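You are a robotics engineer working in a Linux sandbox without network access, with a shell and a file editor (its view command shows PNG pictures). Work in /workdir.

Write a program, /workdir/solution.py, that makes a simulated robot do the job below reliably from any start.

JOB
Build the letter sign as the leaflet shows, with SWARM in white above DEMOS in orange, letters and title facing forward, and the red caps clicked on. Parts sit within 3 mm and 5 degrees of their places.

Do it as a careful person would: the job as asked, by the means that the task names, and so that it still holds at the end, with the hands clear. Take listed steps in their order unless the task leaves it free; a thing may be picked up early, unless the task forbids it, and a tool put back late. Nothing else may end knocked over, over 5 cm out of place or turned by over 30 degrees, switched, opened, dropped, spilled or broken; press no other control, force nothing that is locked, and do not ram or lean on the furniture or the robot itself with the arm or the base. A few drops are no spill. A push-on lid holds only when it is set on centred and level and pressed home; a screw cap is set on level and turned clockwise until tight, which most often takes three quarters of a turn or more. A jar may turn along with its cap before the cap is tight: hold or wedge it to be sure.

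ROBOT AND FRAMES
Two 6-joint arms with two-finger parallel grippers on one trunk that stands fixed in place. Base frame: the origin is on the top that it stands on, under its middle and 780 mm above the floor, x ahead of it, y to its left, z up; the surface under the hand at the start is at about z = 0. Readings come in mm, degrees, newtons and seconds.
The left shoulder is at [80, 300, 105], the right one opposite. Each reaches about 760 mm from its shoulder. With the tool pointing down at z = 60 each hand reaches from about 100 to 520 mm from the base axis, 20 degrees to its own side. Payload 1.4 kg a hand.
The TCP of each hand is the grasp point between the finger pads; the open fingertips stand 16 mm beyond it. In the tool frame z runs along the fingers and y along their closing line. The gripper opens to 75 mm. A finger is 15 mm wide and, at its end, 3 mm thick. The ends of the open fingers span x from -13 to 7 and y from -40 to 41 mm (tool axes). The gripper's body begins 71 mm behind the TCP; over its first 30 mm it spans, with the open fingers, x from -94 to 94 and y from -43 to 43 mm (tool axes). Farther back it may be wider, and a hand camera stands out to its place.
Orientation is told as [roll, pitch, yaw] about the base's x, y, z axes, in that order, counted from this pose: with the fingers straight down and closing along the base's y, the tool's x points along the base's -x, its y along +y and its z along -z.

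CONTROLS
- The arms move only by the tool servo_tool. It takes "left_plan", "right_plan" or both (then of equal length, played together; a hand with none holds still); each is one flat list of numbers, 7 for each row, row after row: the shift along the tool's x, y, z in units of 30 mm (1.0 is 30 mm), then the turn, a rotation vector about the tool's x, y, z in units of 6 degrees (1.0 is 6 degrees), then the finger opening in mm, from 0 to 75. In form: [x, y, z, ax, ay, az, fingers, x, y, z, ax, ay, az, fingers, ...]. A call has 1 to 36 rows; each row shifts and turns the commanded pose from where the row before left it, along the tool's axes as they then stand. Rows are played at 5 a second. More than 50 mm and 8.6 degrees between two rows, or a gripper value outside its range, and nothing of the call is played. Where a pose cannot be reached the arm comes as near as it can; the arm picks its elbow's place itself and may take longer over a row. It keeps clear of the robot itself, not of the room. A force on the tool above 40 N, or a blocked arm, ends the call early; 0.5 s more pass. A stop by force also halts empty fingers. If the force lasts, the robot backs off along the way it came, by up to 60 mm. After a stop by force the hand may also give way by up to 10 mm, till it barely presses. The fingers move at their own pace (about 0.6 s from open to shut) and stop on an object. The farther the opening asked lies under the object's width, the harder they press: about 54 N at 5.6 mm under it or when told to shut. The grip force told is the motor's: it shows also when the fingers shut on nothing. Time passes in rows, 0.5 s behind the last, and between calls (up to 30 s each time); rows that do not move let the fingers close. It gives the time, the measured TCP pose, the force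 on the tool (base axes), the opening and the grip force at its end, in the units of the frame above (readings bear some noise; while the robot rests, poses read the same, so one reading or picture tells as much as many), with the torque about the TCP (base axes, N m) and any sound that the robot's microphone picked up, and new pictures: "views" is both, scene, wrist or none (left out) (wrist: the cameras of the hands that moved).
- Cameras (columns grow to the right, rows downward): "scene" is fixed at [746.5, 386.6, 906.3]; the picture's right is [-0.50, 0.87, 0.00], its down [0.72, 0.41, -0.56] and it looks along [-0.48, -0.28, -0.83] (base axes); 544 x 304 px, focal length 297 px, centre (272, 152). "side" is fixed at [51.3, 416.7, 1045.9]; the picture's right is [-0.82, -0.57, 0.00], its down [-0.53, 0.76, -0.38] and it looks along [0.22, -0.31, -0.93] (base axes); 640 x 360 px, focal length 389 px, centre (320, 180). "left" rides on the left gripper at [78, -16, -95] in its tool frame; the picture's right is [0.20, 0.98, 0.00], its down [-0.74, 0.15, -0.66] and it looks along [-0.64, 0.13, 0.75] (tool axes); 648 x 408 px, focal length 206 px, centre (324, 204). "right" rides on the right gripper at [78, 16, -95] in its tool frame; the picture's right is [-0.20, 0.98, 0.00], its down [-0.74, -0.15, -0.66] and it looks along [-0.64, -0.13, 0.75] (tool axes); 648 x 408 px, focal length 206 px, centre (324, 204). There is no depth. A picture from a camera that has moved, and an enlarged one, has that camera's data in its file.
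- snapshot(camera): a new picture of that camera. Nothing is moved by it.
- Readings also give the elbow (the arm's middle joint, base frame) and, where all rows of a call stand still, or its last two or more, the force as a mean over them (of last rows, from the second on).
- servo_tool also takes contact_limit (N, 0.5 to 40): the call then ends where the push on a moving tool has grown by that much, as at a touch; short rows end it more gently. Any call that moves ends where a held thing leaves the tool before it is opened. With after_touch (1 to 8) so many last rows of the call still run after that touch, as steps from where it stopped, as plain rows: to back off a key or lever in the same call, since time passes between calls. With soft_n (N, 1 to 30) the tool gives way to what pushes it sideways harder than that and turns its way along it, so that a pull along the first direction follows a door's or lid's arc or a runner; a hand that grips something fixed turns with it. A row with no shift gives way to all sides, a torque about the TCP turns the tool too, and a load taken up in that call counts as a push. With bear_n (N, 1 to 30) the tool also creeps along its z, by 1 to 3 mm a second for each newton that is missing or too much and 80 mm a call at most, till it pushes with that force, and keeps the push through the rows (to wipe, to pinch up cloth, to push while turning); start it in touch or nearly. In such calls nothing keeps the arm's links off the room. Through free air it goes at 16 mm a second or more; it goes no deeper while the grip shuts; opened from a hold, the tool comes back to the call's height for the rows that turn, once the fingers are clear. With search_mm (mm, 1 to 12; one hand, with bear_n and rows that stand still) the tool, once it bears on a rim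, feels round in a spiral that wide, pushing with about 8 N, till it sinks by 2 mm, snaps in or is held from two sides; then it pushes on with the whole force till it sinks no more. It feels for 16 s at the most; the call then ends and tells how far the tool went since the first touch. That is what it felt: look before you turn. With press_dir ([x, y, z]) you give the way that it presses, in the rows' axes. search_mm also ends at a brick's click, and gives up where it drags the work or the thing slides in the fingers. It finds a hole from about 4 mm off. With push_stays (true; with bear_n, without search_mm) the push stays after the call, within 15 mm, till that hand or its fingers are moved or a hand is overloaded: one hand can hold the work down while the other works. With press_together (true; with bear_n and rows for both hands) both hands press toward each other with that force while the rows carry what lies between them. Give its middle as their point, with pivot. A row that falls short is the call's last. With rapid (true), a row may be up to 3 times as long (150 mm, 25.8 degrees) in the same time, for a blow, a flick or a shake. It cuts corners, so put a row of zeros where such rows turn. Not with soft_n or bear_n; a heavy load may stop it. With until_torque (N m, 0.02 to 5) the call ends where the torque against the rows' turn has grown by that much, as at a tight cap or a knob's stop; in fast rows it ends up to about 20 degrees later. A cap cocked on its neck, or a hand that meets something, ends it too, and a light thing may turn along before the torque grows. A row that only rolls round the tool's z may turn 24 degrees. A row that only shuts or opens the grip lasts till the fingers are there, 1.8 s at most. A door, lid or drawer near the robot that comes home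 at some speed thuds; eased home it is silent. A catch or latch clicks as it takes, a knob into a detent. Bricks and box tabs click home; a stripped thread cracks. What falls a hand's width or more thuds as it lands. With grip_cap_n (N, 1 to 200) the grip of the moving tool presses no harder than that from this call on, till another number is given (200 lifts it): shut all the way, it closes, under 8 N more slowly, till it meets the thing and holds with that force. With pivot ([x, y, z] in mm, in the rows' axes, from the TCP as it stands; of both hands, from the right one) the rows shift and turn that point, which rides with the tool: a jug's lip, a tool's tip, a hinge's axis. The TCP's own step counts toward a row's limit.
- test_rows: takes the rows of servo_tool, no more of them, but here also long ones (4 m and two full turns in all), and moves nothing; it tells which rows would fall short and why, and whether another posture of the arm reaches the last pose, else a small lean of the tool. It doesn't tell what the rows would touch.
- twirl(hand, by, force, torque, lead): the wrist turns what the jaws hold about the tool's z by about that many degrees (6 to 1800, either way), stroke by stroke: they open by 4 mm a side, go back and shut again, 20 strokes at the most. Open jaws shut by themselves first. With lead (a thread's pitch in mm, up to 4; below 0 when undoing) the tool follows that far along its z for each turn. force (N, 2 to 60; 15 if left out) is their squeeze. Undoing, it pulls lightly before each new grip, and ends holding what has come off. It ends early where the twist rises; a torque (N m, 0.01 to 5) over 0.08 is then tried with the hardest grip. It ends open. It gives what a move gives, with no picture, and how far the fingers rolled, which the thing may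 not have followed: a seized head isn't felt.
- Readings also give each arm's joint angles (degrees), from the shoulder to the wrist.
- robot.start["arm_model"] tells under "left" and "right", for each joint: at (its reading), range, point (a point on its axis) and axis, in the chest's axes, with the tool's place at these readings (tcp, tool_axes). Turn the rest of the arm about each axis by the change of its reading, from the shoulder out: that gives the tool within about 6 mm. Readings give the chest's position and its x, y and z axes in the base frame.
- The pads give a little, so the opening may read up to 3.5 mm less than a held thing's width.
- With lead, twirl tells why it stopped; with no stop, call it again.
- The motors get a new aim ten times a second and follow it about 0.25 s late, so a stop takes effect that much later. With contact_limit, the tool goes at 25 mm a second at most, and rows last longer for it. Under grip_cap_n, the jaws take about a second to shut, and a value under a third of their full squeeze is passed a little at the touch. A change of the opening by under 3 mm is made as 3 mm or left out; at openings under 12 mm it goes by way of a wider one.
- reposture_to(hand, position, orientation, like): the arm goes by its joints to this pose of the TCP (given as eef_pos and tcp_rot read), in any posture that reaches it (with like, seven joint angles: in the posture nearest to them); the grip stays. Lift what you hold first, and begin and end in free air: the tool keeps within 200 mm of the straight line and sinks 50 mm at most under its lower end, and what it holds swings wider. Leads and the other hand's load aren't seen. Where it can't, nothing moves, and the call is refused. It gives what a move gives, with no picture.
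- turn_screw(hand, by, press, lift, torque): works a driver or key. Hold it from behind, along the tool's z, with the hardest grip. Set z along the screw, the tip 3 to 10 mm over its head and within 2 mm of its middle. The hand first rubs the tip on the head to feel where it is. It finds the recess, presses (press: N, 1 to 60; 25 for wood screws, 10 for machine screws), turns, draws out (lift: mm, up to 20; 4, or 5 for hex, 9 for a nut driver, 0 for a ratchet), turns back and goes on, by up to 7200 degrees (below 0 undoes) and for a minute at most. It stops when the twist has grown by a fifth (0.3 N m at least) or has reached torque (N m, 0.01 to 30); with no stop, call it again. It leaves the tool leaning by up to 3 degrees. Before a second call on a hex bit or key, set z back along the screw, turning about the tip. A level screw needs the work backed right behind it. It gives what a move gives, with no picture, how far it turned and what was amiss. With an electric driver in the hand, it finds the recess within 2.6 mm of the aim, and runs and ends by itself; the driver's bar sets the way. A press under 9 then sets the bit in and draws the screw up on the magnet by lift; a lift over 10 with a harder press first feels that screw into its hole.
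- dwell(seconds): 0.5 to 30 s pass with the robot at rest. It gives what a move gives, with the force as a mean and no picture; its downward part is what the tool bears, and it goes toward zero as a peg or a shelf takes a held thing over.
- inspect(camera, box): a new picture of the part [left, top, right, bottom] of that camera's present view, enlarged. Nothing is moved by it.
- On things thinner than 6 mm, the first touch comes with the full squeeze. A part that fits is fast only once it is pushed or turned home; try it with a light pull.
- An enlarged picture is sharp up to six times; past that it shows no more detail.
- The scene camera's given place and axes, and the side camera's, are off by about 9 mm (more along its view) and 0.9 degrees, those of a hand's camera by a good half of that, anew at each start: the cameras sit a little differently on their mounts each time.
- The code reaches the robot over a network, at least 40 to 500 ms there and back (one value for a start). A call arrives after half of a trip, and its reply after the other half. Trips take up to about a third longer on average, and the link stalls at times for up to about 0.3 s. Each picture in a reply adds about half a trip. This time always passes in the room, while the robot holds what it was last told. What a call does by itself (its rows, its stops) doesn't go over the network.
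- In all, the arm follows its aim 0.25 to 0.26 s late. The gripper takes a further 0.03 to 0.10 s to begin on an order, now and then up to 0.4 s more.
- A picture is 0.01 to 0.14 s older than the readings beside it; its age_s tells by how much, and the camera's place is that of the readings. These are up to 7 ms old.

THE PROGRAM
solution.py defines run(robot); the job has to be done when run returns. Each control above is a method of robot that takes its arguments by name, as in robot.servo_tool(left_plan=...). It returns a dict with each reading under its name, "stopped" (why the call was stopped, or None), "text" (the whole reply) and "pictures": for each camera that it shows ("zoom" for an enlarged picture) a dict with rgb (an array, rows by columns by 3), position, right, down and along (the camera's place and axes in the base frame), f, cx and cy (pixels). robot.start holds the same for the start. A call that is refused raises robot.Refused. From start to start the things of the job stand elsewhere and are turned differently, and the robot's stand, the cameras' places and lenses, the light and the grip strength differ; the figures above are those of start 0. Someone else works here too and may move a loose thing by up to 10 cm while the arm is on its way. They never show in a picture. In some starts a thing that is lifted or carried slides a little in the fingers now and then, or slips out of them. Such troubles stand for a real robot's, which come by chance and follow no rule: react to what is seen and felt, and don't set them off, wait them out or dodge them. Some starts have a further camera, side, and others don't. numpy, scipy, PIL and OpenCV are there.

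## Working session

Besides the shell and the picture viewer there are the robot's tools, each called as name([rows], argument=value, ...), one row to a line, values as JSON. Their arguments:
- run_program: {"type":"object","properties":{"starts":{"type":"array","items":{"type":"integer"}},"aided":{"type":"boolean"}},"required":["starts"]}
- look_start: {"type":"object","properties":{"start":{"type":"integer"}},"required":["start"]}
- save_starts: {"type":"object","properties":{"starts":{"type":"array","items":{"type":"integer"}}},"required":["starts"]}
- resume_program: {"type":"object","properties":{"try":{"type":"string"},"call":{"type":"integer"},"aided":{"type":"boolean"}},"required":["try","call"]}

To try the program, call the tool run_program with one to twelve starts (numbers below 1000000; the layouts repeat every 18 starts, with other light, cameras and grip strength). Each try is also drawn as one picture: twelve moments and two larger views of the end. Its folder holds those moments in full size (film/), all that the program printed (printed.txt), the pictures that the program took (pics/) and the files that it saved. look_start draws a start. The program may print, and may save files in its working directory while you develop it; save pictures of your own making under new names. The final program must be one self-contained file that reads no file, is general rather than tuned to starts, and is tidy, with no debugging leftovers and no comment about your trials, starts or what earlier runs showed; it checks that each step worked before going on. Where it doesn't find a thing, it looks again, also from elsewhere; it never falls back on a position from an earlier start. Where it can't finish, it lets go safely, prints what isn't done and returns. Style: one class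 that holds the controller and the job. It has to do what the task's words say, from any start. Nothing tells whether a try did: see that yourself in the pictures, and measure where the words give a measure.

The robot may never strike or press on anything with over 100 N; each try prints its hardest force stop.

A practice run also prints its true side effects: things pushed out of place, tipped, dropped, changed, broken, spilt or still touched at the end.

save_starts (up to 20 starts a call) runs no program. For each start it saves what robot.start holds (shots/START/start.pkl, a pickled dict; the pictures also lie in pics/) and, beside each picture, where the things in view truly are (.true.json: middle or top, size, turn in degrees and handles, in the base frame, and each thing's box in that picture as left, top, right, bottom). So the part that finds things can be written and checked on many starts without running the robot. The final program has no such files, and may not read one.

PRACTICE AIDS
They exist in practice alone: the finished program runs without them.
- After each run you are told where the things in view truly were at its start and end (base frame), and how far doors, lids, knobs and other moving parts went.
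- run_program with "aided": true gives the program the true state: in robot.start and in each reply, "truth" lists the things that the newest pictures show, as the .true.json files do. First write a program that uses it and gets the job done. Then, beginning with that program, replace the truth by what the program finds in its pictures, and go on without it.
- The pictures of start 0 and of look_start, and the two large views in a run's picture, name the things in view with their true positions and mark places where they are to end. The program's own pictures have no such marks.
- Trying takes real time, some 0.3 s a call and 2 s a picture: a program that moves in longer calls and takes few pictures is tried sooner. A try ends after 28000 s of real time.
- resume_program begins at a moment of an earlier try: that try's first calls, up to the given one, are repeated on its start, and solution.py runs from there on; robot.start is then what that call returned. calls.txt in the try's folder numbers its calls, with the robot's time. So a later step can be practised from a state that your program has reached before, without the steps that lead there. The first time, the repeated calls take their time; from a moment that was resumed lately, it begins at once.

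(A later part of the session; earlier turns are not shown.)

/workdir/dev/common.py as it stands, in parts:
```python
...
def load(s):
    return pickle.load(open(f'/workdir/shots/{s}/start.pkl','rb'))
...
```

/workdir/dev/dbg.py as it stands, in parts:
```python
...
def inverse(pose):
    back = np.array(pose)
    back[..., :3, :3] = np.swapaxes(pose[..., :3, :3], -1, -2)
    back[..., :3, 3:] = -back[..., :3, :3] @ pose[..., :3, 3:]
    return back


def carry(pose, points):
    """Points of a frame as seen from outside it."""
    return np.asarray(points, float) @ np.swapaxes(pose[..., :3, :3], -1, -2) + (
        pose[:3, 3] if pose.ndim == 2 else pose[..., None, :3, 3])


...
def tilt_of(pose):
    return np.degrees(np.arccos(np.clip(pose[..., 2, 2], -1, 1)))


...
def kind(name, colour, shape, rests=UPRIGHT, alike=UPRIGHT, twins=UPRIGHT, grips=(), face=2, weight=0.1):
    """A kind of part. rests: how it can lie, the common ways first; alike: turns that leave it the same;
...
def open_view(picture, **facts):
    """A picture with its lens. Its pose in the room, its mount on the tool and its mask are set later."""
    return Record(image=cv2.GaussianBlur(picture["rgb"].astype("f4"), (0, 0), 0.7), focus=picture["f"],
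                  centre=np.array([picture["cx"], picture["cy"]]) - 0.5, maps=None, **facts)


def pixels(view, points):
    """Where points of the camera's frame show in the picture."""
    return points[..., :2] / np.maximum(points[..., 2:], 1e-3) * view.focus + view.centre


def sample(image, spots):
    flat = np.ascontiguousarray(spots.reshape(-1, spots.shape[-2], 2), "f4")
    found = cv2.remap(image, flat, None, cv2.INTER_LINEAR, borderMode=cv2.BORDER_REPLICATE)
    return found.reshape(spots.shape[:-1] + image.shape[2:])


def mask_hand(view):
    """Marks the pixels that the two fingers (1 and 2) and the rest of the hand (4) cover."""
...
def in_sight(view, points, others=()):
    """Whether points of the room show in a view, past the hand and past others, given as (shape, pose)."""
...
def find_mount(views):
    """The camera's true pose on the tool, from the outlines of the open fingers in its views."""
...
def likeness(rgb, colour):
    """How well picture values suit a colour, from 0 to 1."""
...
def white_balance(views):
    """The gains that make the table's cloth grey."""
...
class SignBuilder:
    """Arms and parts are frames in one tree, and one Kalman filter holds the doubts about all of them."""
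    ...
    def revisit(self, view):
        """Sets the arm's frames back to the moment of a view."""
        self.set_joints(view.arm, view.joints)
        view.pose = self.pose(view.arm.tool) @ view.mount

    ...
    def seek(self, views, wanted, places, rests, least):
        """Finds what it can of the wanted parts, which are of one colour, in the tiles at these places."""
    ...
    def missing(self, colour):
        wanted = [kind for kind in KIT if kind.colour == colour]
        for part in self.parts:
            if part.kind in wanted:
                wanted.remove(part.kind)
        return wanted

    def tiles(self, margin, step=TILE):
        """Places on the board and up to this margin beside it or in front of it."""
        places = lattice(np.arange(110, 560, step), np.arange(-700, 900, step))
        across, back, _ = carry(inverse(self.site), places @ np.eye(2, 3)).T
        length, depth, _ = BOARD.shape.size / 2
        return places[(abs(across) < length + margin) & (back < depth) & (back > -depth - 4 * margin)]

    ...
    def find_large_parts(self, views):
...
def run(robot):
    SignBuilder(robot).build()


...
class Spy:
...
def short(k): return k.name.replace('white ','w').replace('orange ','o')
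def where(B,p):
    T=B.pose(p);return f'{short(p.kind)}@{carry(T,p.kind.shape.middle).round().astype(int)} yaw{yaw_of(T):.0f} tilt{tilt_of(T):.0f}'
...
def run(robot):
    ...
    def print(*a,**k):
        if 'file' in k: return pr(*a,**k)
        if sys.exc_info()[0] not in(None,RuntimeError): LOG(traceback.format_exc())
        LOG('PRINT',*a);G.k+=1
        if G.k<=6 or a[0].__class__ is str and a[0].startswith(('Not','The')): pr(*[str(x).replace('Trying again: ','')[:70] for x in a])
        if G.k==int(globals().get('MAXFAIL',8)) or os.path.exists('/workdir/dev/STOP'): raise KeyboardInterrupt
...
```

```bash
cd /workdir; grep -n "FOUND\|IDENT title\|GRASP\|PLACE\|PRINT\|SEARCH\|see#.*title\|fingers" runs/022_start11/log.txt | cut -c1-170 | head -40; echo;  sed -n '/SEAT 6/,$p' runs/022_start12/log.txt | grep -v "travel\|miss" | cut -c1-170 | tail -62
```

```text
26:[40 59s] FOUND 21 missing [] cpu 25
60:[120 149s] IDENT title@[ 141 -259    7] yaw91 tilt90 -> title@[ 141 -259    7] yaw92 tilt90 [38, 68] title 270/0.24 title 62/0.37 title 27/0.25
62:[120 149s] PRINT Trying again: no grasp on the title leads to its seat
67:[130 172s] IDENT title@[ 142 -259    7] yaw91 tilt90 -> title@[ 142 -258    7] yaw91 tilt90 [83, 85, 87] title 236/0.18 title 55/0.28 title 31/0.24
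68:[130 172s] PRINT Trying again: no grasp on the title leads to its seat
71:[136 182s] IDENT title@[ 141 -258    7] yaw92 tilt90 -> title@[ 141 -259    7] yaw92 tilt90 [89, 91] title 132/0.22 title 31/0.27 title 30/0.24
72:[136 182s] PRINT Trying again: no grasp on the title leads to its seat
75:[142 192s] IDENT title@[ 141 -259    7] yaw92 tilt90 -> title@[ 141 -259    7] yaw92 tilt90 [93, 95] title 290/0.28 title 31/0.29 title 31/0.31
76:[142 192s] PRINT Trying again: no grasp on the title leads to its seat
79:[148 201s] IDENT title@[ 141 -259    7] yaw91 tilt90 -> title@[ 141 -258    7] yaw92 tilt90 [97, 99] title 288/0.27 title 56/0.37 title 30/0.29
80:[148 201s] PRINT Trying again: no grasp on the title leads to its seat
83:[154 211s] IDENT title@[ 142 -259    7] yaw91 tilt90 -> title@[ 140 -259    7] yaw92 tilt90 [101, 103] title 294/0.29 title 60/0.40 title 27/0.30
84:[154 211s] PRINT Trying again: no grasp on the title leads to its seat
87:[160 221s] IDENT title@[ 140 -259    7] yaw91 tilt90 -> title@[ 141 -259    8] yaw91 tilt87 [105, 107] title 275/0.26 title 66/0.40 title 34/0.30
88:[160 221s] GRASP title oE@[ 198 -225   33] yaw-89 tilt0 right cost 5.0 w21.8 lean 0 at [ 0.  0. 44.]
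90:[162 240s]  see#108 f206 oE 0.58 d [-0.1 -0.3  0.3 -0.4 -0.2 -0.6] tool [-0.3 -0.2  0.2 -0.1  0.1 -0. ] board37 base95 oO46 wA62 wS55 riser69 riser67 title51
91:[163 240s]  see#109 f516 oE 0.64 d [ 0.  -0.   0.1 -0.1 -0.1  0.1] tool [-0.   0.   0.1  0.   0.   0. ] board65 wS62 title57
94:[166 244s]  fingers 0 -> 21.1 51.2
96:[167 246s] PLACE stage [110.  80.   0.] tilt 0 lean 0
98:[169 252s]  see#110 f206 oE -1.00 d [-0. -0.  0.  0. -0.  0.] tool [-0.3 -0.8 -0.  -0.1 -0.1  0. ] rail64 board73 base55 oD45 oS59 cap75 title51
102:[175 258s]  fingers 31.8 -> 32.3 0.0
104:[176 260s] GRASP title wS@[ 280 -240   33] yaw-135 tilt0 right cost 6.1 w21.8 lean 6 at [ 0. -0. 44.]
114:[185 286s]  fingers 0 -> 21.4 50.9
116:[186 287s] PLACE stage [ 110. -130.    0.] tilt 0 lean 6
118:[188 294s]  see#115 f206 wS -1.00 d [ 0. -0.  0. -0.  0. -0.] tool [ 0.4  0.3 -0.  -0.1  0.  -0. ] board96 base79 oE55 title56
122:[194 300s]  fingers 31.8 -> 31.3 0.0
124:[195 301s] GRASP title title@[ 141 -259    8] yaw91 tilt87 right cost 33.5 w58 lean 33 at [ -0. -12.  11.]
126:[197 311s]  see#117 f206 title 0.52 d [ 0.2 -0.6  0.5  0.  -0.2 -0.1] tool [-0.4  0.1  0.5  0.2 -0.1 -0. ] board64 base70 wS60
127:[198 311s]  see#118 f481 title 0.58 d [-0.2  0.2  0.5 -0.   0.2  0.2] tool [ 0.2 -0.2 -0.1  0.   0.   0. ] board69
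132:[203 318s]  fingers 0 -> 57.1 51.2
134:[204 320s] PLACE stage [ 215. -190.   19.] tilt 102 lean 18
136:[206 326s]  see#119 f206 title -1.00 d [ 0. -0.  0.  0.  0.  0.] tool [-0.4 -0.2  0.2  0.1 -0.2 -0. ] rail73 rail69 board69 base27 oO46 wA68 wS58 riser66 riser73
137:[207 326s]  see#120 f420 title 0.58 d [ 0.1  2.8 -2.1  0.5 -0.1  0.2] tool [-0.   0.1  0.  -0.  -0.   0. ] rail91 base24 wA78 wS72
140:[212 331s]  fingers 68 -> 68.3 0.0
142:[213 333s] GRASP title title@[ 214 -206   13] yaw180 tilt90 right cost 15.0 w58 lean 42 at [ -0. -11.  28.]
144:[215 340s]  see#121 f206 title 0.28 d [-0.6 -0.4 -0.  -0.1  0.1 -0.2] tool [ 0.3  0.5  0.2  0.   0.1 -0.3] rail36 rail38 board79 base42 oD35 oS27 oM23 oO57 cap38 cap2
145:[216 340s]  see#122 f490 title 0.55 d [-0.9 -0.7 -0.4 -0.6  0.2 -0.1] tool [-0.   0.1  0.1  0.1  0.1 -0. ] rail54 rail46 board59 base55 oD43 oS37 oM40 cap10 cap55 cap
148:[218 342s]  see#123 f475 title 0.56 d [-0.1 -0.2  0.3 -0.1  0.  -0.1] tool [-0.   0.2  0.1  0.1  0.1 -0.1] rail55 rail47 board66 base54 oD52 oS41 oM48 cap27 cap61 cap
151:[221 346s]  fingers 0 -> 57.1 51.1
153:[222 347s] PLACE stage [ 275. -325.    7.] tilt 12 lean 36

[342 473s]   HEARD snap
[343 476s]  pressed True [ 0.1  0.2 -0.3]
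[346 480s]  fingers 24.0 -> 24.4 0.0
[347 481s]  glide [-0.1  0.2 27. ] err [ 0.5 -0.2 -0.9] [-0. -0.  0.] q [-0.1  0.1  0.1 -0.2  0.   0.1] F [-0.2, -0.3, -0.5] lead [-0.2 -0.7  0.5]
[348 481s]  see#162 f206 cap 0.68 d [ 0.3  0.  -0.1 -0.1  0.3 -0.2] tool [-0.1  0.2 -0.   0.1 -0.   0. ] rail56 rail76 board98 base69 oE83 cap67 riser72
[349 481s]  see#163 f519 cap 0.74 d [-0.1 -0.  -0.  -0.   0.4 -0.3] tool [ 0. -0. -0.  0.  0. -0.] rail70 rail76 base60 riser79
[349 481s] VERIFY lower right cap [ 0.2  0.  -0.  -0.1  0.8 -0.5] ok
[349 481s] SEAT 9 upper right cap cpu 51
[349 481s] GRASP upper right cap cap@[477 187  15] yaw0 tilt0 left cost 7.8 w18.0 lean 0 at [ 0.  0. 24.]
[352 493s]  see#164 f206 cap 0.75 d [-0.   0.8 -0.1 -0.1  0.1 -0.4] tool [ 0.3 -0.1 -0.2  0.1 -0.  -0.1] base44 oM49 oD54 wW54 riser69 oS49 wM54 wR37
[353 493s]  see#165 f452 cap 0.76 d [ 0.1 -0.1  0.1  0.1 -0.1 -0.8] tool [ 0.1 -0.1  0.2 -0.   0.   0. ] oD63 wM63
[354 495s]  glide [  0.    1.2 -26.1] err [0.1 0.7 1.6] [ 0.2  0.1 -0.2] q [ 0.1 -0.3  0.1  0.  -0.   0.1] F [-0.9, 1.1, -0.7] lead [ 0.7 -1.2  0.4]
[356 498s]  fingers 0 -> 16.6 60.0
[357 499s]  glide [ 0.  0. 16.] err [ 0.4 -0.1 -0.5] [0. 0. 0.] q [-0.   0.1 -0.1 -0.1 -0.  -0. ] F [-0.1, -0.5, -0.7] lead [ 0.7 -1.1  0.5]
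[357 499s] PLACE stage [125. -70.   0.] tilt 0 lean 0
[358 499s]   HEARD thud
[358 499s]   STOPPED stopped in row 15 (left hand): the held thing left the tool; the commanded pose is now the measured one
[358 504s]  REJOIN [-48.2  20.9   0.1   0.1   0.5 -93. ]
[359 505s] PRINT Trying again: the cap slipped out of the fingers
[359 505s] SEARCH cap [352.38  37.83 149.65]
[373 523s] IDENT cap@[454  77  15] yaw-126 tilt90 -> cap@[454  77  15] yaw55 tilt90 [171, 173] cap 41/0.66 cap 31/0.70 cap 30/0.68
[373 523s] GRASP upper right cap cap@[454  77  15] yaw55 tilt90 left cost 20.8 w18.0 lean 6 at [ 0. 14.  9.]
[375 533s]  see#174 f206 cap 0.70 d [ 0.5  0.5  0.3  0.  -0.8  0.1] tool [ 0.  -0.2  0.5  0.1 -0.1  0. ] board91 base94 wA46
[376 533s]  see#175 f448 cap 0.76 d [-0.   0.2 -0.3  0.1 -0.2  0. ] tool [ 0.  -0.1  0.2  0.   0.  -0. ] board94
[377 536s]  glide [  2.7  -1.1 -26. ] err [-0.3  0.6  0.6] [-0.1  0.3 -0. ] q [ 0.   0.2 -0.4  0.5  0.1 -0. ] F [0.2, 0.2, 0.0] lead [-0.3 -0.1  1.1]
[379 538s]  fingers 0 -> 16.6 60.6
[380 539s]  glide [ 0.  0. 16.] err [ 0.4 -0.4  0.4] [-0.  -0.2 -0. ] q [-0.  -0.1 -0.  -0.1  0.   0. ] F [-0.6, 1.0, -0.6] lead [-0.3 -0.   1.1]
[380 539s] PLACE stage [125.  74.   9.] tilt 90 lean 6
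[382 547s]  see#176 f206 cap -1.00 d [ 0.  0.  0.  0. -0.  0.] tool [-0.2  0.4 -0.4 -0.  -0.1 -0.1] rail55 board50 base53 title69
[383 547s]  see#177 f387 cap 0.63 d [-0.   0.7  0.3  1.  -0.  -0. ] tool [ 0.1 -0.   0.   0.   0.1 -0. ] rail47 board41 base74 title63
[384 549s]  glide [ -1.5  -0.1 -13.8] err [-1.2  0.2  1.1] [0.1 0.1 0.3] q [-0.3 -0.1 -0.1  0.3 -0.  -0. ] F [0.7, 0.6, 1.2] lead [-0.3 -0.2  0.8]
[385 551s]  glide [ 1.2 -0.2 -7.1] err [-0.8  2.1  3.4] [0.1 0.2 0.1] q [-0.1 -0.6 -0.1  1.  -0.  -0. ] F [-0.3, 0.5, 5.8] lead [-0.3 -0.2  0.8]
[388 554s]  fingers 28.0 -> 27.6 0.0
[389 556s]  glide [ 0.   2.6 22.8] err [-0.6 -0.1 -0.7] [0.  0.2 0.1] q [-0.1  0.3 -0.1  0.1  0.   0.1] F [0.1, -0.5, -1.1] lead [-0.2 -0.2  0.9]
[389 556s] GRASP upper right cap cap@[124  67   9] yaw0 tilt90 right cost 13.3 w18.0 lean 42 at [ 0. 10. 19.]
[392 570s]  see#178 f206 cap 0.82 d [ 2.1  1.  -2.6 -0.3 -0.5  0.3] tool [ 0.1 -0.1 -0.1 -0.   0.2  0.1] rail55 rail65 board61 base75 oM58 oD77 cap41 wW49 title67 riser68
[393 570s]  see#179 f541 cap 0.72 d [-0.1  0.3 -0.2  0.5  0.6 -0. ] tool [ 0.3 -0.2  0.1  0.   0.  -0.1] rail71 board46 base87 oM82 oD65 cap77 wW70 oS52 wR42
[394 572s]  glide [ 0.7 12.2  0.2] err [-0.7 -4.3 -4.1] [ 0.   1.  -0.3] q [ 0.2  0.   0.5  0.4 -0.3  0.3] F [0.3, -0.1, 0.2] lead [-0.8  3.4  3.4]
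[395 572s]  see#180 f522 cap 0.80 d [ 0.3 -0.2 -0.  -0.8 -0.1  0.1] tool [ 0.1  0.2 -0.2 -0.1 -0.  -0. ] rail70 board43 base88 oM85 oD64 cap69 wW59 oS54 wM91 wR44
[396 574s]  glide [0.9 6.7 2.1] err [ 0.  -0.7 -0.9] [-0.1  0.2 -0.4] q [-0.   0.1  0.   0.1  0.1  0.4] F [-0.6, -0.6, -0.8] lead [-0.8  3.5  3.5]
[397 574s]  see#181 f504 cap 0.79 d [-0.   0.2 -1.8 -0.3 -0.   0.2] tool [ 0.3 -0.1 -0.   0.   0.1  0.1] rail65 board38 base86 oM72 oD47 cap53 wW49 oS45 wM58 wR36
[398 576s]  glide [-0.1  3.3  0.5] err [ 0.6 -0.4 -0.8] [ 0.2  0.4 -0.4] q [ 0.1  0.2 -0.2  0.3 -0.3  0.3] F [1.6, -1.3, 0.0] lead [-0.9  3.5  3.7]
[399 576s]  see#182 f500 cap 0.76 d [-0.1 -0.   0.2 -0.2 -0.1  0.1] tool [ 0.2 -0.1 -0.1 -0.   0.  -0. ] rail72 board46 base88 oM78 oD57 cap60 wW63 oS53 wM90 wR40
[400 578s]  glide [ -0.7  12.7 -13.5] err [-0.1 -3.3 -1.7] [ 0.   1.  -0.2] q [ 0.1  0.  -0.1  1.  -0.2  0.3] F [0.8, -0.6, -0.6] lead [-0.9  4.6  4.1]
[401 579s]  glide [0.1 3.3 1.7] err [-1.1 -1.8 -0.8] [-0.2  0.5  0.1] q [ 0.1 -0.  -0.   0.6  0.1 -0. ] F [0.5, 0.1, 0.1] lead [-0.7  4.9  4.2]
[402 580s]  glide [1.1 1.8 0.8] err [ 0.9 -1.7 -0.7] [0.5 0.5 0.1] q [ 0.1 -0.  -0.1  0.5 -0.6 -0.1] F [-0.3, -0.7, 0.6] lead [-0.9  5.1  4.3]
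[404 582s]  fingers 0 -> 16.8 60.0
[405 584s]  glide [ 0.  0. 16.] err [-0.   0.9 -1.1] [-0.   0.4 -0.1] q [ 0.1  0.6 -0.5  0.3 -0.   0.1] F [0.8, -0.5, -1.4] lead [-0.9  5.   4.5]
[405 584s] PLACE stage [ 305. -445.    2.] tilt 12 lean 37
[408 597s]  see#183 f206 cap -1.00 d [-0.  0. -0. -0. -0.  0.] tool [ 0.8 -1.8  0.7 -0.  -0.  -0.1] rail50 board56 base36 oE62 oO54 wS55
[409 597s]  see#184 f457 cap 0.75 d [ 0.1 -0.  -0.   0.4 -0.1  0.1] tool [-0.  -0.   0.1  0.   0.   0. ] board52 oO66
[410 600s]  glide [ -1.5  -1.9 -17.1] err [0.2 1.2 4.9] [-0.4 -0.1 -0.2] q [ 0.2 -1.3  0.1  0.7 -0.  -0.3] F [-0.3, -0.1, 0.4] lead [-1.4  4.6  2.9]
[410 600s] PRINT Trying again: something is under the cap
[411 601s]  glide [0. 0. 8.] err [ 0.2 -0.2  4. ] [-0.8 -0.  -0.2] q [ 0.  -1.2  0.2  0.1  0.1 -0.4] F [-0.7, -0.5, -1.6] lead [-1.5  4.6  2.3]
[411 601s] PRINT Trying again: there is no place to put the cap
[411 601s] PRINT Trying again: there is no place to put the cap
[411 601s] PRINT Trying again: there is no place to put the cap
[411 601s] PRINT Trying again: there is no place to put the cap
[411 601s] PRINT Trying again: there is no place to put the cap
[411 601s] PRINT Trying again: there is no place to put the cap
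[411 601s] ABORT
[411 601s] END cpu 79
```

```bash
cd /workdir; sed -n '/SEAT 1 /,/SEARCH title/p' runs/022_start0/log.txt | grep -v "travel\|miss" | cut -c1-210 | tail -22; echo; sed -n 26,75p runs/022_start17/log.txt | grep IDENT | cut -c1-150; grep -c STOPPED runs/020_start0/log.txt; grep -h "STOPPED" runs/020_start0/log.txt | cut -c1-120
```

```text
[120 164s] SEAT 1 title cpu 37
[120 164s] GRASP title title@[ 253 -111   20] yaw-90 tilt0 left cost 2.0 w14 lean 6 at [-1.  0. 30.]
[123 175s]  see#83 f206 title 0.61 d [ 0.8  0.   0.1  0.  -0.3  0.1] tool [0.3 0.4 0.  0.  0.1 0. ] rail89 board80 base67 oE71 wA55 riser61 riser46 oO56 wS38
[124 175s]  see#84 f459 title 0.69 d [ 0.1  0.  -0.1  0.1 -0.1 -0.1] tool [-0.   0.  -0.1  0.   0.  -0. ] oE79 wA82 oO60 wS34
[125 177s]  glide [ -0.2  -4.3 -27.2] err [-0.9  0.3  2.1] [-0.  -0.1 -0.1] q [-0.1 -0.4  0.1  0.1 -0.   0.1] F [1.3, -4.0, 0.9] lead [-0.7  0.   0.2]
[126 178s]  glide [ 0.9 -0.3 -2.1] err [-0.3 -1.   1.6] [-0.1 -0.3 -0. ] q [-0.1 -0.2  0.  -0.2 -0.   0.1] F [-0.1, 0.8, -0.1] lead [-0.7  0.2 -0.1]
[128 180s]  fingers 0 -> 13.2 53.9
[129 182s]  glide [ 0.  0. 16.] err [-0.4  0.6 -2.6] [0.1 0.2 0. ] q [-0.  -0.1  0.7 -0.5  0.   0. ] F [-0.3, 1.5, -0.7] lead [-0.6  0.   0.7]
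[129 182s] PLACE title [236. 134.  12.] tilt 0 lean 6
[130 185s] PRINT Trying again: the title slipped out of the fingers
[130 185s] SEARCH title [235.92 134.49  40.54]

[121 227s] IDENT oD@[333 266  33] yaw-91 tilt0 -> oD@[332 266  33] yaw-90 tilt0 [27, 66] oD 70/0.59 oE -9/0.38 oD -26/0.33
[121 227s] IDENT cap@[476 220  15] yaw-6 tilt1 -> cap@[476 220  15] yaw-5 tilt0 [20, 40, 62] cap 9/0.46 cap 7/0.44 cap -16/0.24
[121 227s] IDENT cap@[458 413  15] yaw-9 tilt1 -> cap@[458 413  15] yaw-9 tilt0 [21, 28, 41] cap 13/0.48 cap 13/0.48 cap -17/0.26
[121 227s] IDENT wW@[333 351  33] yaw90 tilt0 -> wW@[333 351  33] yaw-91 tilt0 [29, 67] wW 136/0.61 wW 133/0.67 wR -18/0.31
[121 227s] IDENT wR@[269 242  33] yaw-6 tilt0 -> wR@[269 242  33] yaw-7 tilt0 [42, 71, 77] wR 53/0.41 wA -53/0.25 wA -54/0.25
[121 227s] IDENT title@[520  47  19] yaw-78 tilt38 -> DROPPED [22, 46, 63] title -56/0.22 title -295/0.30
[121 227s] IDENT oS@[398 265  33] yaw-90 tilt0 -> oS@[398 265  33] yaw-91 tilt0 [30, 72, 75] oS 95/0.56 oS 17/0.43 oO -13/0.38
[121 227s] IDENT oO@[ 327 -314   33] yaw90 tilt0 -> oO@[ 327 -314   33] yaw-90 tilt0 [34, 50, 54] oO -25/0.36 oO -29/0.34 oD -87/0.25
[121 227s] IDENT oM@[218 351  32] yaw12 tilt11 -> oM@[218 351  32] yaw-168 tilt11 [47, 73, 80] oM 206/0.74 oM 203/0.74 oE -54/0.31
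[121 227s] IDENT oE@[ 262 -318   33] yaw-90 tilt0 -> oE@[ 261 -319   33] yaw-91 tilt0 [35, 51, 55] oE 6/0.41 oE -70/0.28 oD -91/0.25
[121 227s] IDENT cap@[442 292  15] yaw-3 tilt0 -> cap@[442 292  15] yaw-5 tilt0 [23, 31, 43] cap 9/0.46 cap 7/0.44 cap -25/0.16
[121 227s] IDENT wM@[398 351  33] yaw90 tilt0 -> wM@[398 350  33] yaw89 tilt0 [32, 68, 78] wM 208/0.58 wM 202/0.60 wW -52/0.25
[121 227s] IDENT wA@[ 445 -193   32] yaw-2 tilt0 -> wA@[ 445 -193   33] yaw178 tilt0 [36, 58] wA 65/0.56 wA 64/0.56 wR -53/0.27
[121 227s] IDENT riser@[ 469 -310   55] yaw-1 tilt0 -> riser@[ 469 -310   55] yaw-1 tilt0 [37, 52, 59] riser 16/0.43
[121 227s] IDENT cap@[440 352  15] yaw-3 tilt1 -> cap@[440 352  15] yaw-1 tilt0 [24, 44, 69] cap 19/0.52 cap 18/0.52 cap -17/0.28
[121 227s] IDENT wS@[ 349 -231   33] yaw-5 tilt0 -> wS@[ 349 -231   33] yaw175 tilt0 [38, 56, 60] wS 67/0.37 wS 1/0.28 wR -39/0.26
[121 227s] IDENT riser@[516 144  18] yaw-171 tilt84 -> DROPPED [25, 48, 64] riser -132/0.16
[136 261s] IDENT title@[500  29  14] yaw-88 tilt21 -> title@[497  30  11] yaw91 tilt31 [87, 89] title 4/0.36 title -26/0.35
[143 280s] IDENT riser@[513 167  25] yaw180 tilt89 -> riser@[513 167  25] yaw180 tilt90 [91, 93] riser 23/0.48
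0
```

```bash
cd /workdir; for s in 5 13 6; do echo == $s; grep -B7 -A1 "PRINT Try" runs/022_start$s/log.txt | grep -v "miss\|see#" | cut -c1-190; done; grep -h "SEARCHED\|FELT" runs/022_*/log.txt | cut -c1-330; grep -h SITS runs/022_start{5,6}/log.txt | cut -c1-120 | head -30
```

```text
== 5
[400 557s]  glide [ 9.3  2.5 -1.9] err [-0.6 -0.1  1.4] [-0.4 -0.   0.2] q [ 0.2 -0.6  0.1  0.2 -0.  -0.2] F [-0.2, 2.2, 0.1] lead [-0.   1.   0.9]
[402 559s]  glide [ 15.9   0.7 -18.3] err [0.9 0.1 1.6] [ 0.1 -0.2  0.2] q [-0.1 -0.1 -0.3  0.4 -0.2 -0.1] F [-0.1, -0.5, 0.3] lead [-0.1  0.9  0.7]
[404 561s]  fingers 0 -> 16.8 50.0
[405 562s]  glide [ 0.  0. 16.] err [1.4 0.3 1.8] [-0.4 -0.1  0.3] q [-0.4 -0.7  0.  -0.2 -0.   0.5] F [-0.8, 0.8, -1.7] lead [-0.3  0.9  0.5]
[405 562s] PLACE stage [110.  80.   2.] tilt 12 lean 36
[405 562s] PRINT Trying again: no clear way was found
[405 562s] PLACE stage [335.   5.   8.] tilt 12 lean 36
== 13
[616 1014s]  travel right [ 13 -13  42 -24   1  -4] [ 198 -259   64] err [ 0.1 -0.3  0.1  0.2  0.2  0.1]
[619 1016s]  glide [ -3.8  -1.  -36.3] err [ 1.9  0.6 17. ] [ 0.   0.4 -0.5] q [ 0.1 -0.7 -3.5  4.6  0.   0.3] F [-0.2, 0.0, 0.4] lead [-0.2  0.2  0.8]
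[620 1018s]  glide [ -1.9  -0.6 -17. ] err [ 2.7  0.4 16.4] [-0.   0.3 -0.3] q [-0.1 -0.6 -3.4  4.3  0.   0.3] F [0.5, 0.1, 0.7] lead [-0.2  0.2  0.8]
[621 1020s]  glide [ -2.7  -0.4 -16.4] err [ 3.   1.1 16.9] [-0.   0.2 -0.1] q [ 0.1 -0.6 -3.6  4.5  0.  -0. ] F [0.5, 0.1, 0.3] lead [-0.2  0.2  0.8]
[621 1020s] PRINT Trying again: the fingers met something beside the orange O
[622 1022s]  glide [ 2.5  0.4 19.8] err [ 2.1  0.2 17.2] [ 0.   0.1 -0.2] q [-0.  -0.3 -3.7  4.2 -0.   0.2] F [-0.4, -0.2, -0.5] lead [-0.2  0.2  0.8]
[623 1024s]  REJOIN [-0.9  0.4  3.8 -3.9  0.7 -0.5]
[624 1026s] PRINT Trying again: the arm fell short of its goal
[625 1027s]  travel right [-13   8  22 -15  27 -17] [ 285 -257  104] err [-0.1 -0.   0.3  0.  -0.1  0.1]
--
[660 1108s]  glide [ 0.3  3.5 -7.6] err [ 0.9 -0.   1.1] [ 0.1 -0.   0.1] q [-0.2 -0.1 -0.2  0.3  0.   0. ] F [0.9, 1.1, -0.1] lead [1.  0.8 1.3]
[661 1110s]  glide [-0.9  0.  -7.1] err [1.2 1.1 1.9] [-0.  -0.4  0.2] q [-0.2 -0.2 -0.1 -0.2  0.   0. ] F [0.4, 0.4, 0.4] lead [0.8 0.6 1.1]
[664 1114s]  fingers 60.0 -> 60.2 0.2
[665 1115s]  glide [-12.  -21.1  25.2] err [ 0.8 -1.   0.1] [-0.2 -0.3 -0.1] q [-0.3 -0.5  0.6 -0.5  0.3  0.4] F [0.3, 0.6, 0.4] lead [0.7 0.8 1. ]
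[665 1115s] GRASP orange O oO@[171  36  27] yaw150 tilt0 right cost 0.8 w21.8 lean 0 at [ 0.  0. 44.]
[665 1115s] PRINT Trying again: no clear way was found
[666 1117s]  glide [-2.7 -4.9  5.7] err [ 1.4 -0.7  1.4] [-0.  -0.2  0.1] q [-0.4 -0.4  0.1  0.1  0.2  0.3] F [0.1, 1.2, -0.1] lead [0.5 0.9 0.8]
== 6
[411 530s]  glide [-1.   0.3 -2.4] err [ 0.7 -0.4  0.7] [-0.   0.   0.1] q [-0.1  0.1 -0.2  0.1  0.  -0. ] F [-0.3, -0.5, -0.5] lead [ 0.6 -0.5  1.5]
[413 532s]  fingers 0 -> 21.5 53.6
[414 534s]  glide [ 0.  0. 12.] err [-0.6 -0.1 -0.2] [ 0.2 -0.1 -0. ] q [-0.   0.1 -0.1  0.2 -0.  -0. ] F [-0.6, 0.2, -1.2] lead [ 0.7 -0.5  1.5]
[414 534s] PLACE white W [190. -51.  88.] tilt 2 lean 13
[415 539s]  travel left [-70  21 -19 -15  -3 -13] [190 -50 158] err [ 0.3 -0.2  0.1 -0.2  0.3 -0.5]
[417 539s] PRINT Trying again: the white W has slid in the fingers
[418 541s]  glide [0. 0. 4.] err [-0.2  0.5 -1.8] [0.1 0.3 0.1] q [-0.   0.1  0.2 -0.   0.  -0.1] F [-0.4, 1.6, -1.2] lead [-0.1 -0.5  1.7]
[681 1011s]   SEARCHED [-0.8, 2.4, 9.5] ["left joints allow a turn about the tool's z of: [90.0, -140.0]", 'the left tool went since the first touch: [-0.7, 0.4, 1.0]']
[682 1030s]  FELT aside [-1.3  0.4 -0. ] z -1.0 F [0.0, 1.5, -0.2]
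[160 245s]   SEARCHED [-0.5, -2.2, 10.4] ["right joints allow a turn about the tool's z of: [150.0, -90.0]", 'the right tool went since the first touch: [-0.3, 0.1, 0.1]']
[161 265s]  FELT aside [-0.9  0.1  0. ] z 0.4 F [0.0, 2.2, -0.9]
[313 491s]   SEARCHED [-5.3, 0.3, 9.2] ["left joints allow a turn about the tool's z of: [10.0, -40.0]", 'the left tool went since the first touch: [0.1, 0.1, -0.3]']
[314 510s]  FELT aside [ 2.7  0.5 -0. ] z 3.7 F [-2.3, -1.1, 1.8]
[369 605s]   SEARCHED [-0.3, -2.3, 7.9] ["right joints allow a turn about the tool's z of: [10.0, -240.0]", 'the right tool went since the first touch: [0.6, 0.7, -0.3]']
[370 624s]  FELT aside [0.3 2.3 0. ] z 0.4 F [-0.9, -0.8, 0.7]
[537 738s]   SEARCHED [-1.9, 0.2, 11.1] ["left joints allow a turn about the tool's z of: [50.0, -190.0]", 'the left tool went since the first touch: [10.0, -0.4, -3.6]']
[538 756s]  FELT aside [10.8 -0.9  0. ] z 2.5 F [0.0, -0.9, 3.8]
[548 763s]   SEARCHED [-1.2, -0.4, 9.0] ["left joints allow a turn about the tool's z of: [50.0, -190.0]", 'the left tool went since the first touch: [1.1, 0.9, 0.6]']
[549 782s]  FELT aside [-4.   1.5  0. ] z 8.8 F [1.1, -1.2, 1.2]
[638 881s]   SEARCHED [-1.0, -0.4, 1.9] ["left joints allow a turn about the tool's z of: [200.0, -50.0]", 'the left tool went since the first touch: [-0.9, -0.2, -6.5]', 'stopped in row 1 (left hand): it sank and bears again, or is held from two sides; the commanded pose is now the measured one']
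[639 886s]  FELT aside [-2.1 -0.4  0. ] z -2.0 F [-0.3, -0.1, 0.9]
[664 923s]   SEARCHED [-1.8, 1.8, 9.3] ["left joints allow a turn about the tool's z of: [240.0, -10.0]", 'the left tool went since the first touch: [-1.5, 0.7, -0.6]']
[665 941s]  FELT aside [ 1.  -0.7 -0. ] z 4.3 F [-2.5, -0.8, 3.9]
[289 366s]   SEARCHED [-0.3, 0.1, 0.6] ["left joints allow a turn about the tool's z of: [110.0, -130.0]", 'the left tool went since the first touch: [-0.3, 1.3, -8.9]', 'stopped in row 1 (left hand): it sank and bears again, or is held from two sides; the commanded pose is now the measured one']
[290 371s]  FELT aside [-0.6 -0.4 -0. ] z 2.0 F [0.2, -2.8, 1.2]
[382 481s]   SEARCHED [-0.3, -1.5, 10.3] ["right joints allow a turn about the tool's z of: [160.0, -90.0]", 'the right tool went since the first touch: [-3.3, -0.2, -1.0]']
[383 499s]  FELT aside [-4.3 -2.9 -0.2] z 5.8 F [-1.0, 0.5, 1.6]
[801 1078s] SITS title True [328, 339, 351] 483/0.63 79/0.71 481/0.62 473/0.60 347/0.38
[801 1078s] SITS white S True [318, 329, 346] 76/0.53 -2/0.40 76/0.53 62/0.50 -49/0.32
[801 1078s] SITS white W True [319, 330] 128/0.72 129/0.72 122/0.70 109/0.67
[801 1078s] SITS white A True [320, 347, 353] 179/0.71 180/0.71 156/0.66 134/0.62
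[801 1078s] SITS white R True [321, 331, 348] 127/0.61 -62/0.30 126/0.61 105/0.57 88/0.55
[801 1078s] SITS white M True [322, 332, 349] 194/0.72 194/0.72 166/0.68 153/0.65
[801 1078s] SITS orange D True [333, 340] 53/0.55 -35/0.29 54/0.56 45/0.52 35/0.49
[801 1078s] SITS orange E True [323, 334, 341] 176/0.70 91/0.56 176/0.70 154/0.66 103/0.56
[801 1078s] SITS orange M True [324, 335, 342] 210/0.75 211/0.75 76/0.53 103/0.57
[801 1078s] SITS orange O True [325, 336, 343] 84/0.54 84/0.54 49/0.48 1/0.40
[801 1078s] SITS orange S True [326, 337, 344] 127/0.61 18/0.43 129/0.61 -20/0.37 -62/0.30
[740 956s] SITS title True [296, 307, 319] 353/0.41 99/0.36 347/0.40 -194/0.20 -213/0.18
[740 956s] SITS white S True [301, 311, 316] 114/0.51 2/0.33 115/0.51 97/0.48 94/0.48
[740 956s] SITS white W True [287, 302, 317] 186/0.56 186/0.56 161/0.52 160/0.52
[740 956s] SITS white A True [288, 303, 312] 162/0.66 161/0.66 141/0.62 119/0.58
[740 956s] SITS white R True [289, 313] 108/0.60 -54/0.24 107/0.59 90/0.56 78/0.54
[740 956s] SITS white M True [290, 314] 163/0.81 163/0.81 140/0.75 -36/0.31
[740 956s] SITS orange D True [291, 304, 308] 137/0.64 -34/0.34 137/0.64 80/0.53 21/0.44
[740 956s] SITS orange E True [292, 305, 309] 233/0.76 117/0.55 232/0.76 39/0.47 130/0.60
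[740 956s] SITS orange M True [293, 297] 173/0.84 173/0.84 158/0.79 145/0.76
[740 956s] SITS orange O True [294, 298] 86/0.62 87/0.62 80/0.60 72/0.58
[740 956s] SITS orange S True [299, 320] 83/0.61 22/0.46 83/0.61 64/0.56 59/0.55
```

```bash
cd /workdir; for s in 5 6 10 12 13; do echo == $s; grep -B3 -A5 "SEARCHED" runs/022_start$s/log.txt | grep "glide\|height\|FELT\|HEARD\|VERIFY\|fingers\|pressed" | sed 's/ q \[[^]]*\]//; s/ lead.*//' | cut -c1-130; grep "SEAT\|SEARCHED" runs/022_start$s/log.txt | grep -B1 SEARCHED | grep SEAT; done
```

```text
== 5
[535 737s]  glide [ -0.3   0.  -10.3] err [ 1.2 -0.7  7.2] [-1.2 -0.6  0.3] F [-0.2, -0.2, 5.7]
[535 737s]  height 6.39
[538 756s]  FELT aside [10.8 -0.9  0. ] z 2.5 F [0.0, -0.9, 3.8]
[538 756s]  height 4.72
[539 757s]  glide [-10.8   1.   17.5] err [ 1.2  0.  -2.6] [-0.  -0.   0.2] F [-0.7, 0.9, -1.1]
[546 762s]  glide [ -0.1   0.7 -12.8] err [-3.   1.2 11.2] [-1.  -0.9 -0. ] F [-1.4, -1.2, 9.2]
[546 762s]  height 10.43
[549 782s]  FELT aside [-4.   1.5  0. ] z 8.8 F [1.1, -1.2, 1.2]
[549 782s]  height 11.03
[550 783s]  glide [ 4.  -1.4 11.2] err [-0.6 -0.4 -1.6] [-0.1 -0.3 -0. ] F [-0.1, 0.9, -1.7]
[636 880s]  glide [  0.3  -0.  -10. ] err [0.3 0.2 5.8] [-0.1  0.1 -0. ] F [-1.2, 3.6, 6.9]
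[636 880s]  height 4.37
[639 886s]  FELT aside [-2.1 -0.4  0. ] z -2.0 F [-0.3, -0.1, 0.9]
[639 886s]  height -1.83
[642 888s]  fingers 27.8 -> 27.5 0.1
[662 922s]  glide [ -0.2   0.4 -12.2] err [ 1.9 -0.9  6. ] [-0. -0.  0.] F [-0.3, 0.5, 6.8]
[662 922s]  height 4.54
[665 941s]  FELT aside [ 1.  -0.7 -0. ] z 4.3 F [-2.5, -0.8, 3.9]
[665 941s]  height 4.83
[666 943s]  glide [-0.9  0.6 15.7] err [ 1.2  0.9 -2. ] [ 0.2 -0.1  0.1] F [-0.4, -0.6, 0.6]
[512 712s] SEAT 12 white A cpu 72
[619 858s] SEAT 15 orange D cpu 77
[645 890s] SEAT 16 orange E cpu 78
== 6
[287 366s]  glide [  0.7   0.6 -17.5] err [-0.5 -1.1 11.7] [-0.2 -1.3 -0.1] F [1.3, -1.7, 3.9]
[287 366s]  height 10.53
[290 371s]  FELT aside [-0.6 -0.4 -0. ] z 2.0 F [0.2, -2.8, 1.2]
[290 371s]  height 2.60
[290 371s]  height 2.60
[380 480s]  glide [  0.7   0.7 -13.1] err [-1.6 -2.4  7.3] [ 0.2 -0.  -0.2] F [-0.1, 2.1, 9.4]
[380 480s]  height 5.91
[383 499s]  FELT aside [-4.3 -2.9 -0.2] z 5.8 F [-1.0, 0.5, 1.6]
[383 499s]  height 6.78
[384 501s]  glide [ 3.6  3.  16.2] err [-0.1 -0.  -1.2] [0.3 0.2 0.2] F [-1.0, -0.9, -0.3]
[266 337s] SEAT 7 upper left cap cpu 38
[355 446s] SEAT 10 white S cpu 43
== 10
[679 1010s]  glide [  0.7  -0.3 -12.5] err [-0.4  0.2  5.9] [-0.2 -0.5  0. ] F [1.6, -2.4, 1.0]
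[679 1010s]  height 4.71
[682 1030s]  FELT aside [-1.3  0.4 -0. ] z -1.0 F [0.0, 1.5, -0.2]
[682 1030s]  height 0.96
[685 1034s]  fingers 27.8 -> 27.7 0.0
[686 1035s]  glide [-3.7 14.1 36.2] err [ 1.1 -0.8 -2.3] [-0.1  0.1 -0.2] F [-0.3, -0.5, -0.6]
[661 979s] SEAT 19 orange S cpu 78
== 12
== 13
[158 244s]  glide [ -0.5   0.  -14.9] err [-0.6 -0.6  5.9] [ 0.1 -0.5 -0.1] F [1.1, 2.4, 0.8]
[158 244s]  height 4.61
[161 265s]  FELT aside [-0.9  0.1  0. ] z 0.4 F [0.0, 2.2, -0.9]
[161 265s]  height 1.04
[164 269s]  fingers 30 -> 30.0 0.1
[165 271s]  glide [ -1.5 -21.8  46.1] err [-0.7 -0.4 -3.2] [0.1 0.2 0.3] F [0.2, -0.6, -1.1]
[311 490s]  glide [ -0.3   0.2 -13.9] err [ 0.3 -0.2  7.1] [-0.7  0.  -0.1] F [-0.2, -1.2, 0.1]
[311 490s]  height 5.77
[314 510s]  FELT aside [ 2.7  0.5 -0. ] z 3.7 F [-2.3, -1.1, 1.8]
[314 510s]  height 4.47
[315 512s]  glide [-2.7 -0.5 22.3] err [ 0.  -0.5 -0.3] [-0.   0.2  0.4] F [-0.7, 3.8, -1.4]
[367 604s]  glide [ -0.3   0.1 -17.9] err [-0.7  0.7  4.9] [-0.6  0.4 -0. ] F [0.5, -1.1, 1.2]
[367 604s]  height 3.52
[370 624s]  FELT aside [0.3 2.3 0. ] z 0.4 F [-0.9, -0.8, 0.7]
[370 624s]  height 1.09
[370 624s]  height 1.09
[371 626s]  height -0.59
[140 216s] SEAT 2 left riser cpu 33
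[290 453s] SEAT 8 lower right cap cpu 42
[331 529s] SEAT 9 upper right cap cpu 44
```

```bash
cd /workdir/dev; head -26 ../runs/022_start17/log.txt | tail -22 | cut -c1-100; python3 - <<'E'
import glob,cv2,numpy as np
fs=sorted(glob.glob('/workdir/runs/022_start17/pics/*zoom*.png'))
ims=[cv2.resize(cv2.imread(fs[i]),(432,272),interpolation=cv2.INTER_AREA) for i in (2,3,4,5,6,7,8,9,10)]
cv2.imwrite('/workdir/v/a.png',np.vstack([np.hstack(ims[i:i+3]) for i in (0,3,6)]))
E
```

```text
[7 12s]  travel left [  8 -22   5 -22   0   0] [312 332 264] err [-0.6  0.4 -0.5  0.6 -0.   0.4]
[8 14s]  travel right [ 12  -8   0 -14  15   0] [ 309 -204  225] err [-0.1 -0.2  0.5 -0.  -0.1 -0. ]
[10 17s]  travel right [ 35   0  -8 -12   0 -40] [ 294 -102  223] err [-0.  -0.2  0.8 -0.6  0.2  0.1
[12 20s]  travel right [ 26 -15  16 -13  16 -21] [ 217 -155  184] err [-0.5 -0.  -0.2  0.5  0.2  0.5
[14 23s]  travel right [ 44 -11   8 -26   4 -54] [244 -54 217] err [-0.   0.4 -0.2  0.4  0.3  0. ]
[16 26s]  travel right [ 48  16 -12 -13  29 -55] [213  34 198] err [ 0.   0.   0.2 -0.3 -0.3 -0.2]
[18 29s]  travel right [ 40  21 -16 -23  43 -44] [269  55 213] err [ 0.   0.2 -0.4  0.4 -0.2 -0.1]
[20 33s]  travel right [ 25  -8  12 -38  10 -20] [ 340 -124  191] err [-0.1  0.4 -0.6  0.6  0.1 -0.3
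[22 37s]  travel right [ 18 -39  29 -12  12   9] [ 178 -232  176] err [-0.  -0.  -0.5 -0.2 -0.3  0. 
[24 43s]  travel right [ 63  28 -35 -11   4 105] [297 101 200] err [-0.   0.   0.1  0.2  0.1 -0.1]
[26 50s]  travel right [ -8 -22   5 -22   0   0] [ 310 -334  264] err [ 0.4 -0.4  0.3  0.1 -0.2  0.1
[27 53s]  travel left [-14 -14  12 -10  -9 -17] [260 237 188] err [ 0.4  0.   0.1  0.   0.2 -0.2]
[29 57s]  travel left [-58  13 -15 -19   9  42] [259 -20 195] err [ 0.4  0.1 -0.  -0.  -0.4 -0.4]
[31 60s]  travel left [-56 -33  27 -23  -1  42] [147 114 184] err [ 0.3  0.1  0.3 -0.2 -0.3  0.3]
[33 65s]  travel left [-49  12 -11 -20  -2  73] [272 -22 187] err [ 0.  -0.   0.   0.2 -0.1 -0.1]
[35 69s]  travel left [-12 -26  25 -17  32  88] [282 304 179] err [ 0.4 -0.4  0.   0.7 -0.4 -0.8]
[37 74s]  travel left [-43 -27  23 -11  -2  55] [164 150 180] err [ 0.6  0.6 -0.2  0.1 -0.1 -0.5]
[39 77s]  travel left [-42   9  -7 -20 -14   8] [283  36 181] err [ 0.1  0.3 -0.4 -0.1  0.2  0.3]
[40 77s] IDENT rail@[408  20  14] yaw89 tilt0 -> rail@[408  20  14] yaw89 tilt0 [1, 2, 3] rail 227/0
[40 77s] IDENT rail@[477  19  14] yaw90 tilt0 -> rail@[477  19  14] yaw90 tilt0 [1, 2, 3] rail 121/0
[40 77s] IDENT base@[295  20  28] yaw-91 tilt0 -> base@[294  20  28] yaw-90 tilt0 [1, 2, 3] base 240
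[40 77s] FOUND 21 missing [] cpu 32
```

View /workdir/v/a.png

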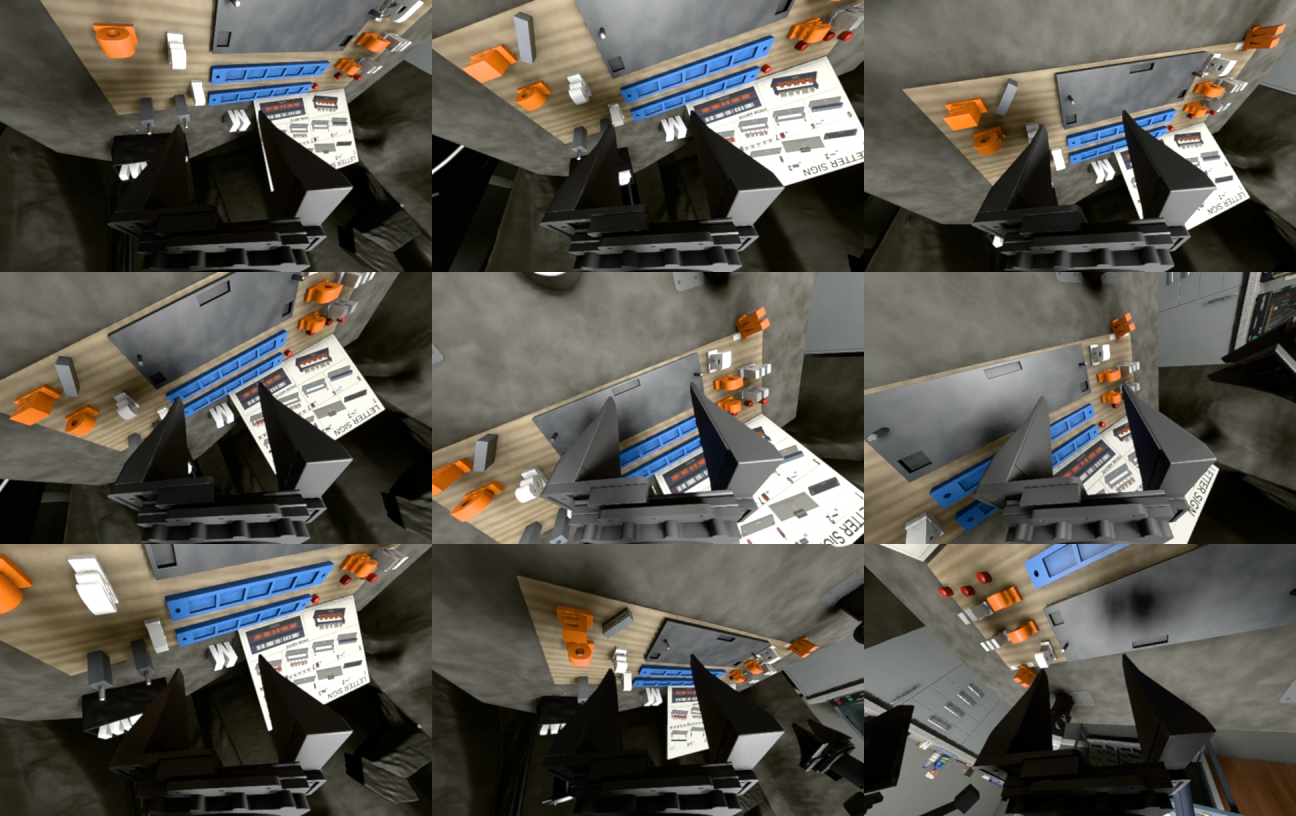

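```bash
cd /workdir/dev; cat > rep.py <<'E'
from dbg import *
import dbg,json,glob
class Fake:
    Refused=KeyError
    def __init__(s,start): s.start=start
def load_views(B,run,nos):
    d=f'/workdir/runs/{run}/';fs=sorted(glob.glob(d+'pics/*zoom*.png'));L={int(l.split()[0]):l.split() for l in open(d+'views.txt')};views=[]
    for n in nos:
        j=json.load(open(fs[n-1][:-4]+'.json'));j['rgb']=cv2.imread(fs[n-1])[...,::-1];l=L[n];arm=B.arms[l[1]=='right']
        v=open_view(j,arm=arm,joints=np.array(l[3:],float),mount=arm.lens.mount,opening=float(l[2]));v.image*=arm.gains;mask_hand(v);B.revisit(v);v.no=n;views.append(v)
    return views
def surveyed(run):
    s=int(run.split('start')[1]);import os
    B=SignBuilder(Fake(pickle.load(open(f'/workdir/shots/{s%18}/start.pkl','rb'))))
    n=sum(1 for l in open(f'/workdir/runs/{run}/log.txt').read().split('IDENT')[0].split('\n') if 'travel' in l and '-22   5 -22   0   0' not in l)
    views=load_views(B,run,range(1,n+1))
    for arm in B.arms:
        own=[v for v in views if v.arm is arm];arm.lens.mount,arm.gains=find_mount(own),white_balance(own)
        for v in own: v.mount,v.image=arm.lens.mount,v.image*arm.gains;mask_hand(v)
    B.half_width=590;B.find_large_parts(views);return B,views
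def spy_judge():
    J=[];j0=dbg.judge
    def jj(*a):
        J.append(j0(*a));return J[-1]
    dbg.judge=jj;return J
def show(J,n=6):
    print(' ',[f"{short(x.kind)} {x.score:.2f}/{x.merit:.0f}@{carry(x.pose,x.kind.shape.middle).round().astype(int)}t{tilt_of(x.pose):.0f}" for x in sorted(J,key=lambda x:-x.score)[:n]]);J.clear()
E
cat > t16.py <<'E'
from rep import *
B,views=surveyed('022_start17');print(len(views),[a.gains for a in B.arms]);J=spy_judge()
for rests, least, margin in ((1, 0.42, 0), (1, 0.32, 25), (3, 0.25, 25)):
    for colour in ("orange", "red", "white", "grey"):
        if B.missing(colour):
            f=B.seek(views, B.missing(colour), B.tiles(margin), rests, least);print(colour,len(f),[where(B,p) for p in f] if colour=='grey' else '')
            show(J,8) if colour=='grey' else J.clear()
for P in ([255,-254,20],[469,-234,50]):
  for v in views:
    if in_sight(v,np.array([P],float))[0]:
        px=pixels(v,carry(inverse(v.pose),[P]));rgb=sample(v.image,px[None])[0,0];print(v.no,rgb.round(),likeness(rgb,'grey').round(2),end='; ')
  print()
E
python3 t16.py
```

```text
18 [array([1.03, 1.  , 1.04], dtype=float32), array([0.99, 1.  , 1.07], dtype=float32)]
orange 2 
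red 2 
white 2 
grey 1 ['title@[522 133  18] yaw-102 tilt36']
  ['title 0.44/-367@[522 133  18]t36', 'riser 0.38/-19@[ 468 -313   56]t1', 'title 0.37/-107@[ 253 -252   22]t2', 'title 0.36/-435@[514 174  12]t14', 'title 0.36/-435@[515 156  11]t15', 'title 0.36/-278@[ 254 -252   21]t5', 'title 0.35/-445@[519  77  19]t37', 'riser 0.33/-65@[ 470 -232   55]t1']
orange 3 
red 1 
white 2 
grey 2 ['riser@[ 468 -313   55] yaw-2 tilt0', 'riser@[ 470 -233   55] yaw-1 tilt0']
  ['riser 0.38/-19@[ 468 -313   56]t1', 'riser 0.33/-56@[ 470 -233   54]t0', 'riser 0.21/-179@[ 463 -310   54]t0', 'riser 0.18/-215@[ 459 -237   55]t0', 'riser 0.18/-206@[ 482 -241   55]t1', 'riser 0.17/-225@[523 192  61]t9', 'riser 0.17/-208@[527 -18  53]t10', 'riser 0.13/-265@[ 513 -235   51]t6']
red 1 
white 1 
1 [55. 51. 46.] 0.87; 4 [171. 177. 193.] 0.49; 5 [145. 152. 165.] 0.92; 6 [133. 138. 151.] 1.0; 7 [147. 154. 167.] 0.88; 10 [59. 53. 45.] 0.38; 12 [54. 51. 46.] 0.89; 13 [165. 170. 182.] 0.65; 14 [82. 81. 77.] 1.0; 18 [55. 54. 50.] 1.0; 
1 [68. 72. 78.] 1.0; 2 [84. 87. 92.] 1.0; 3 [83. 86. 91.] 1.0; 9 [45. 46. 47.] 1.0; 12 [78. 81. 87.] 1.0; 13 [ 94.  96. 100.] 1.0; 14 [ 95.  97. 103.] 1.0; 15 [89. 91. 95.] 1.0; 17 [91. 93. 97.] 1.0; 
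```

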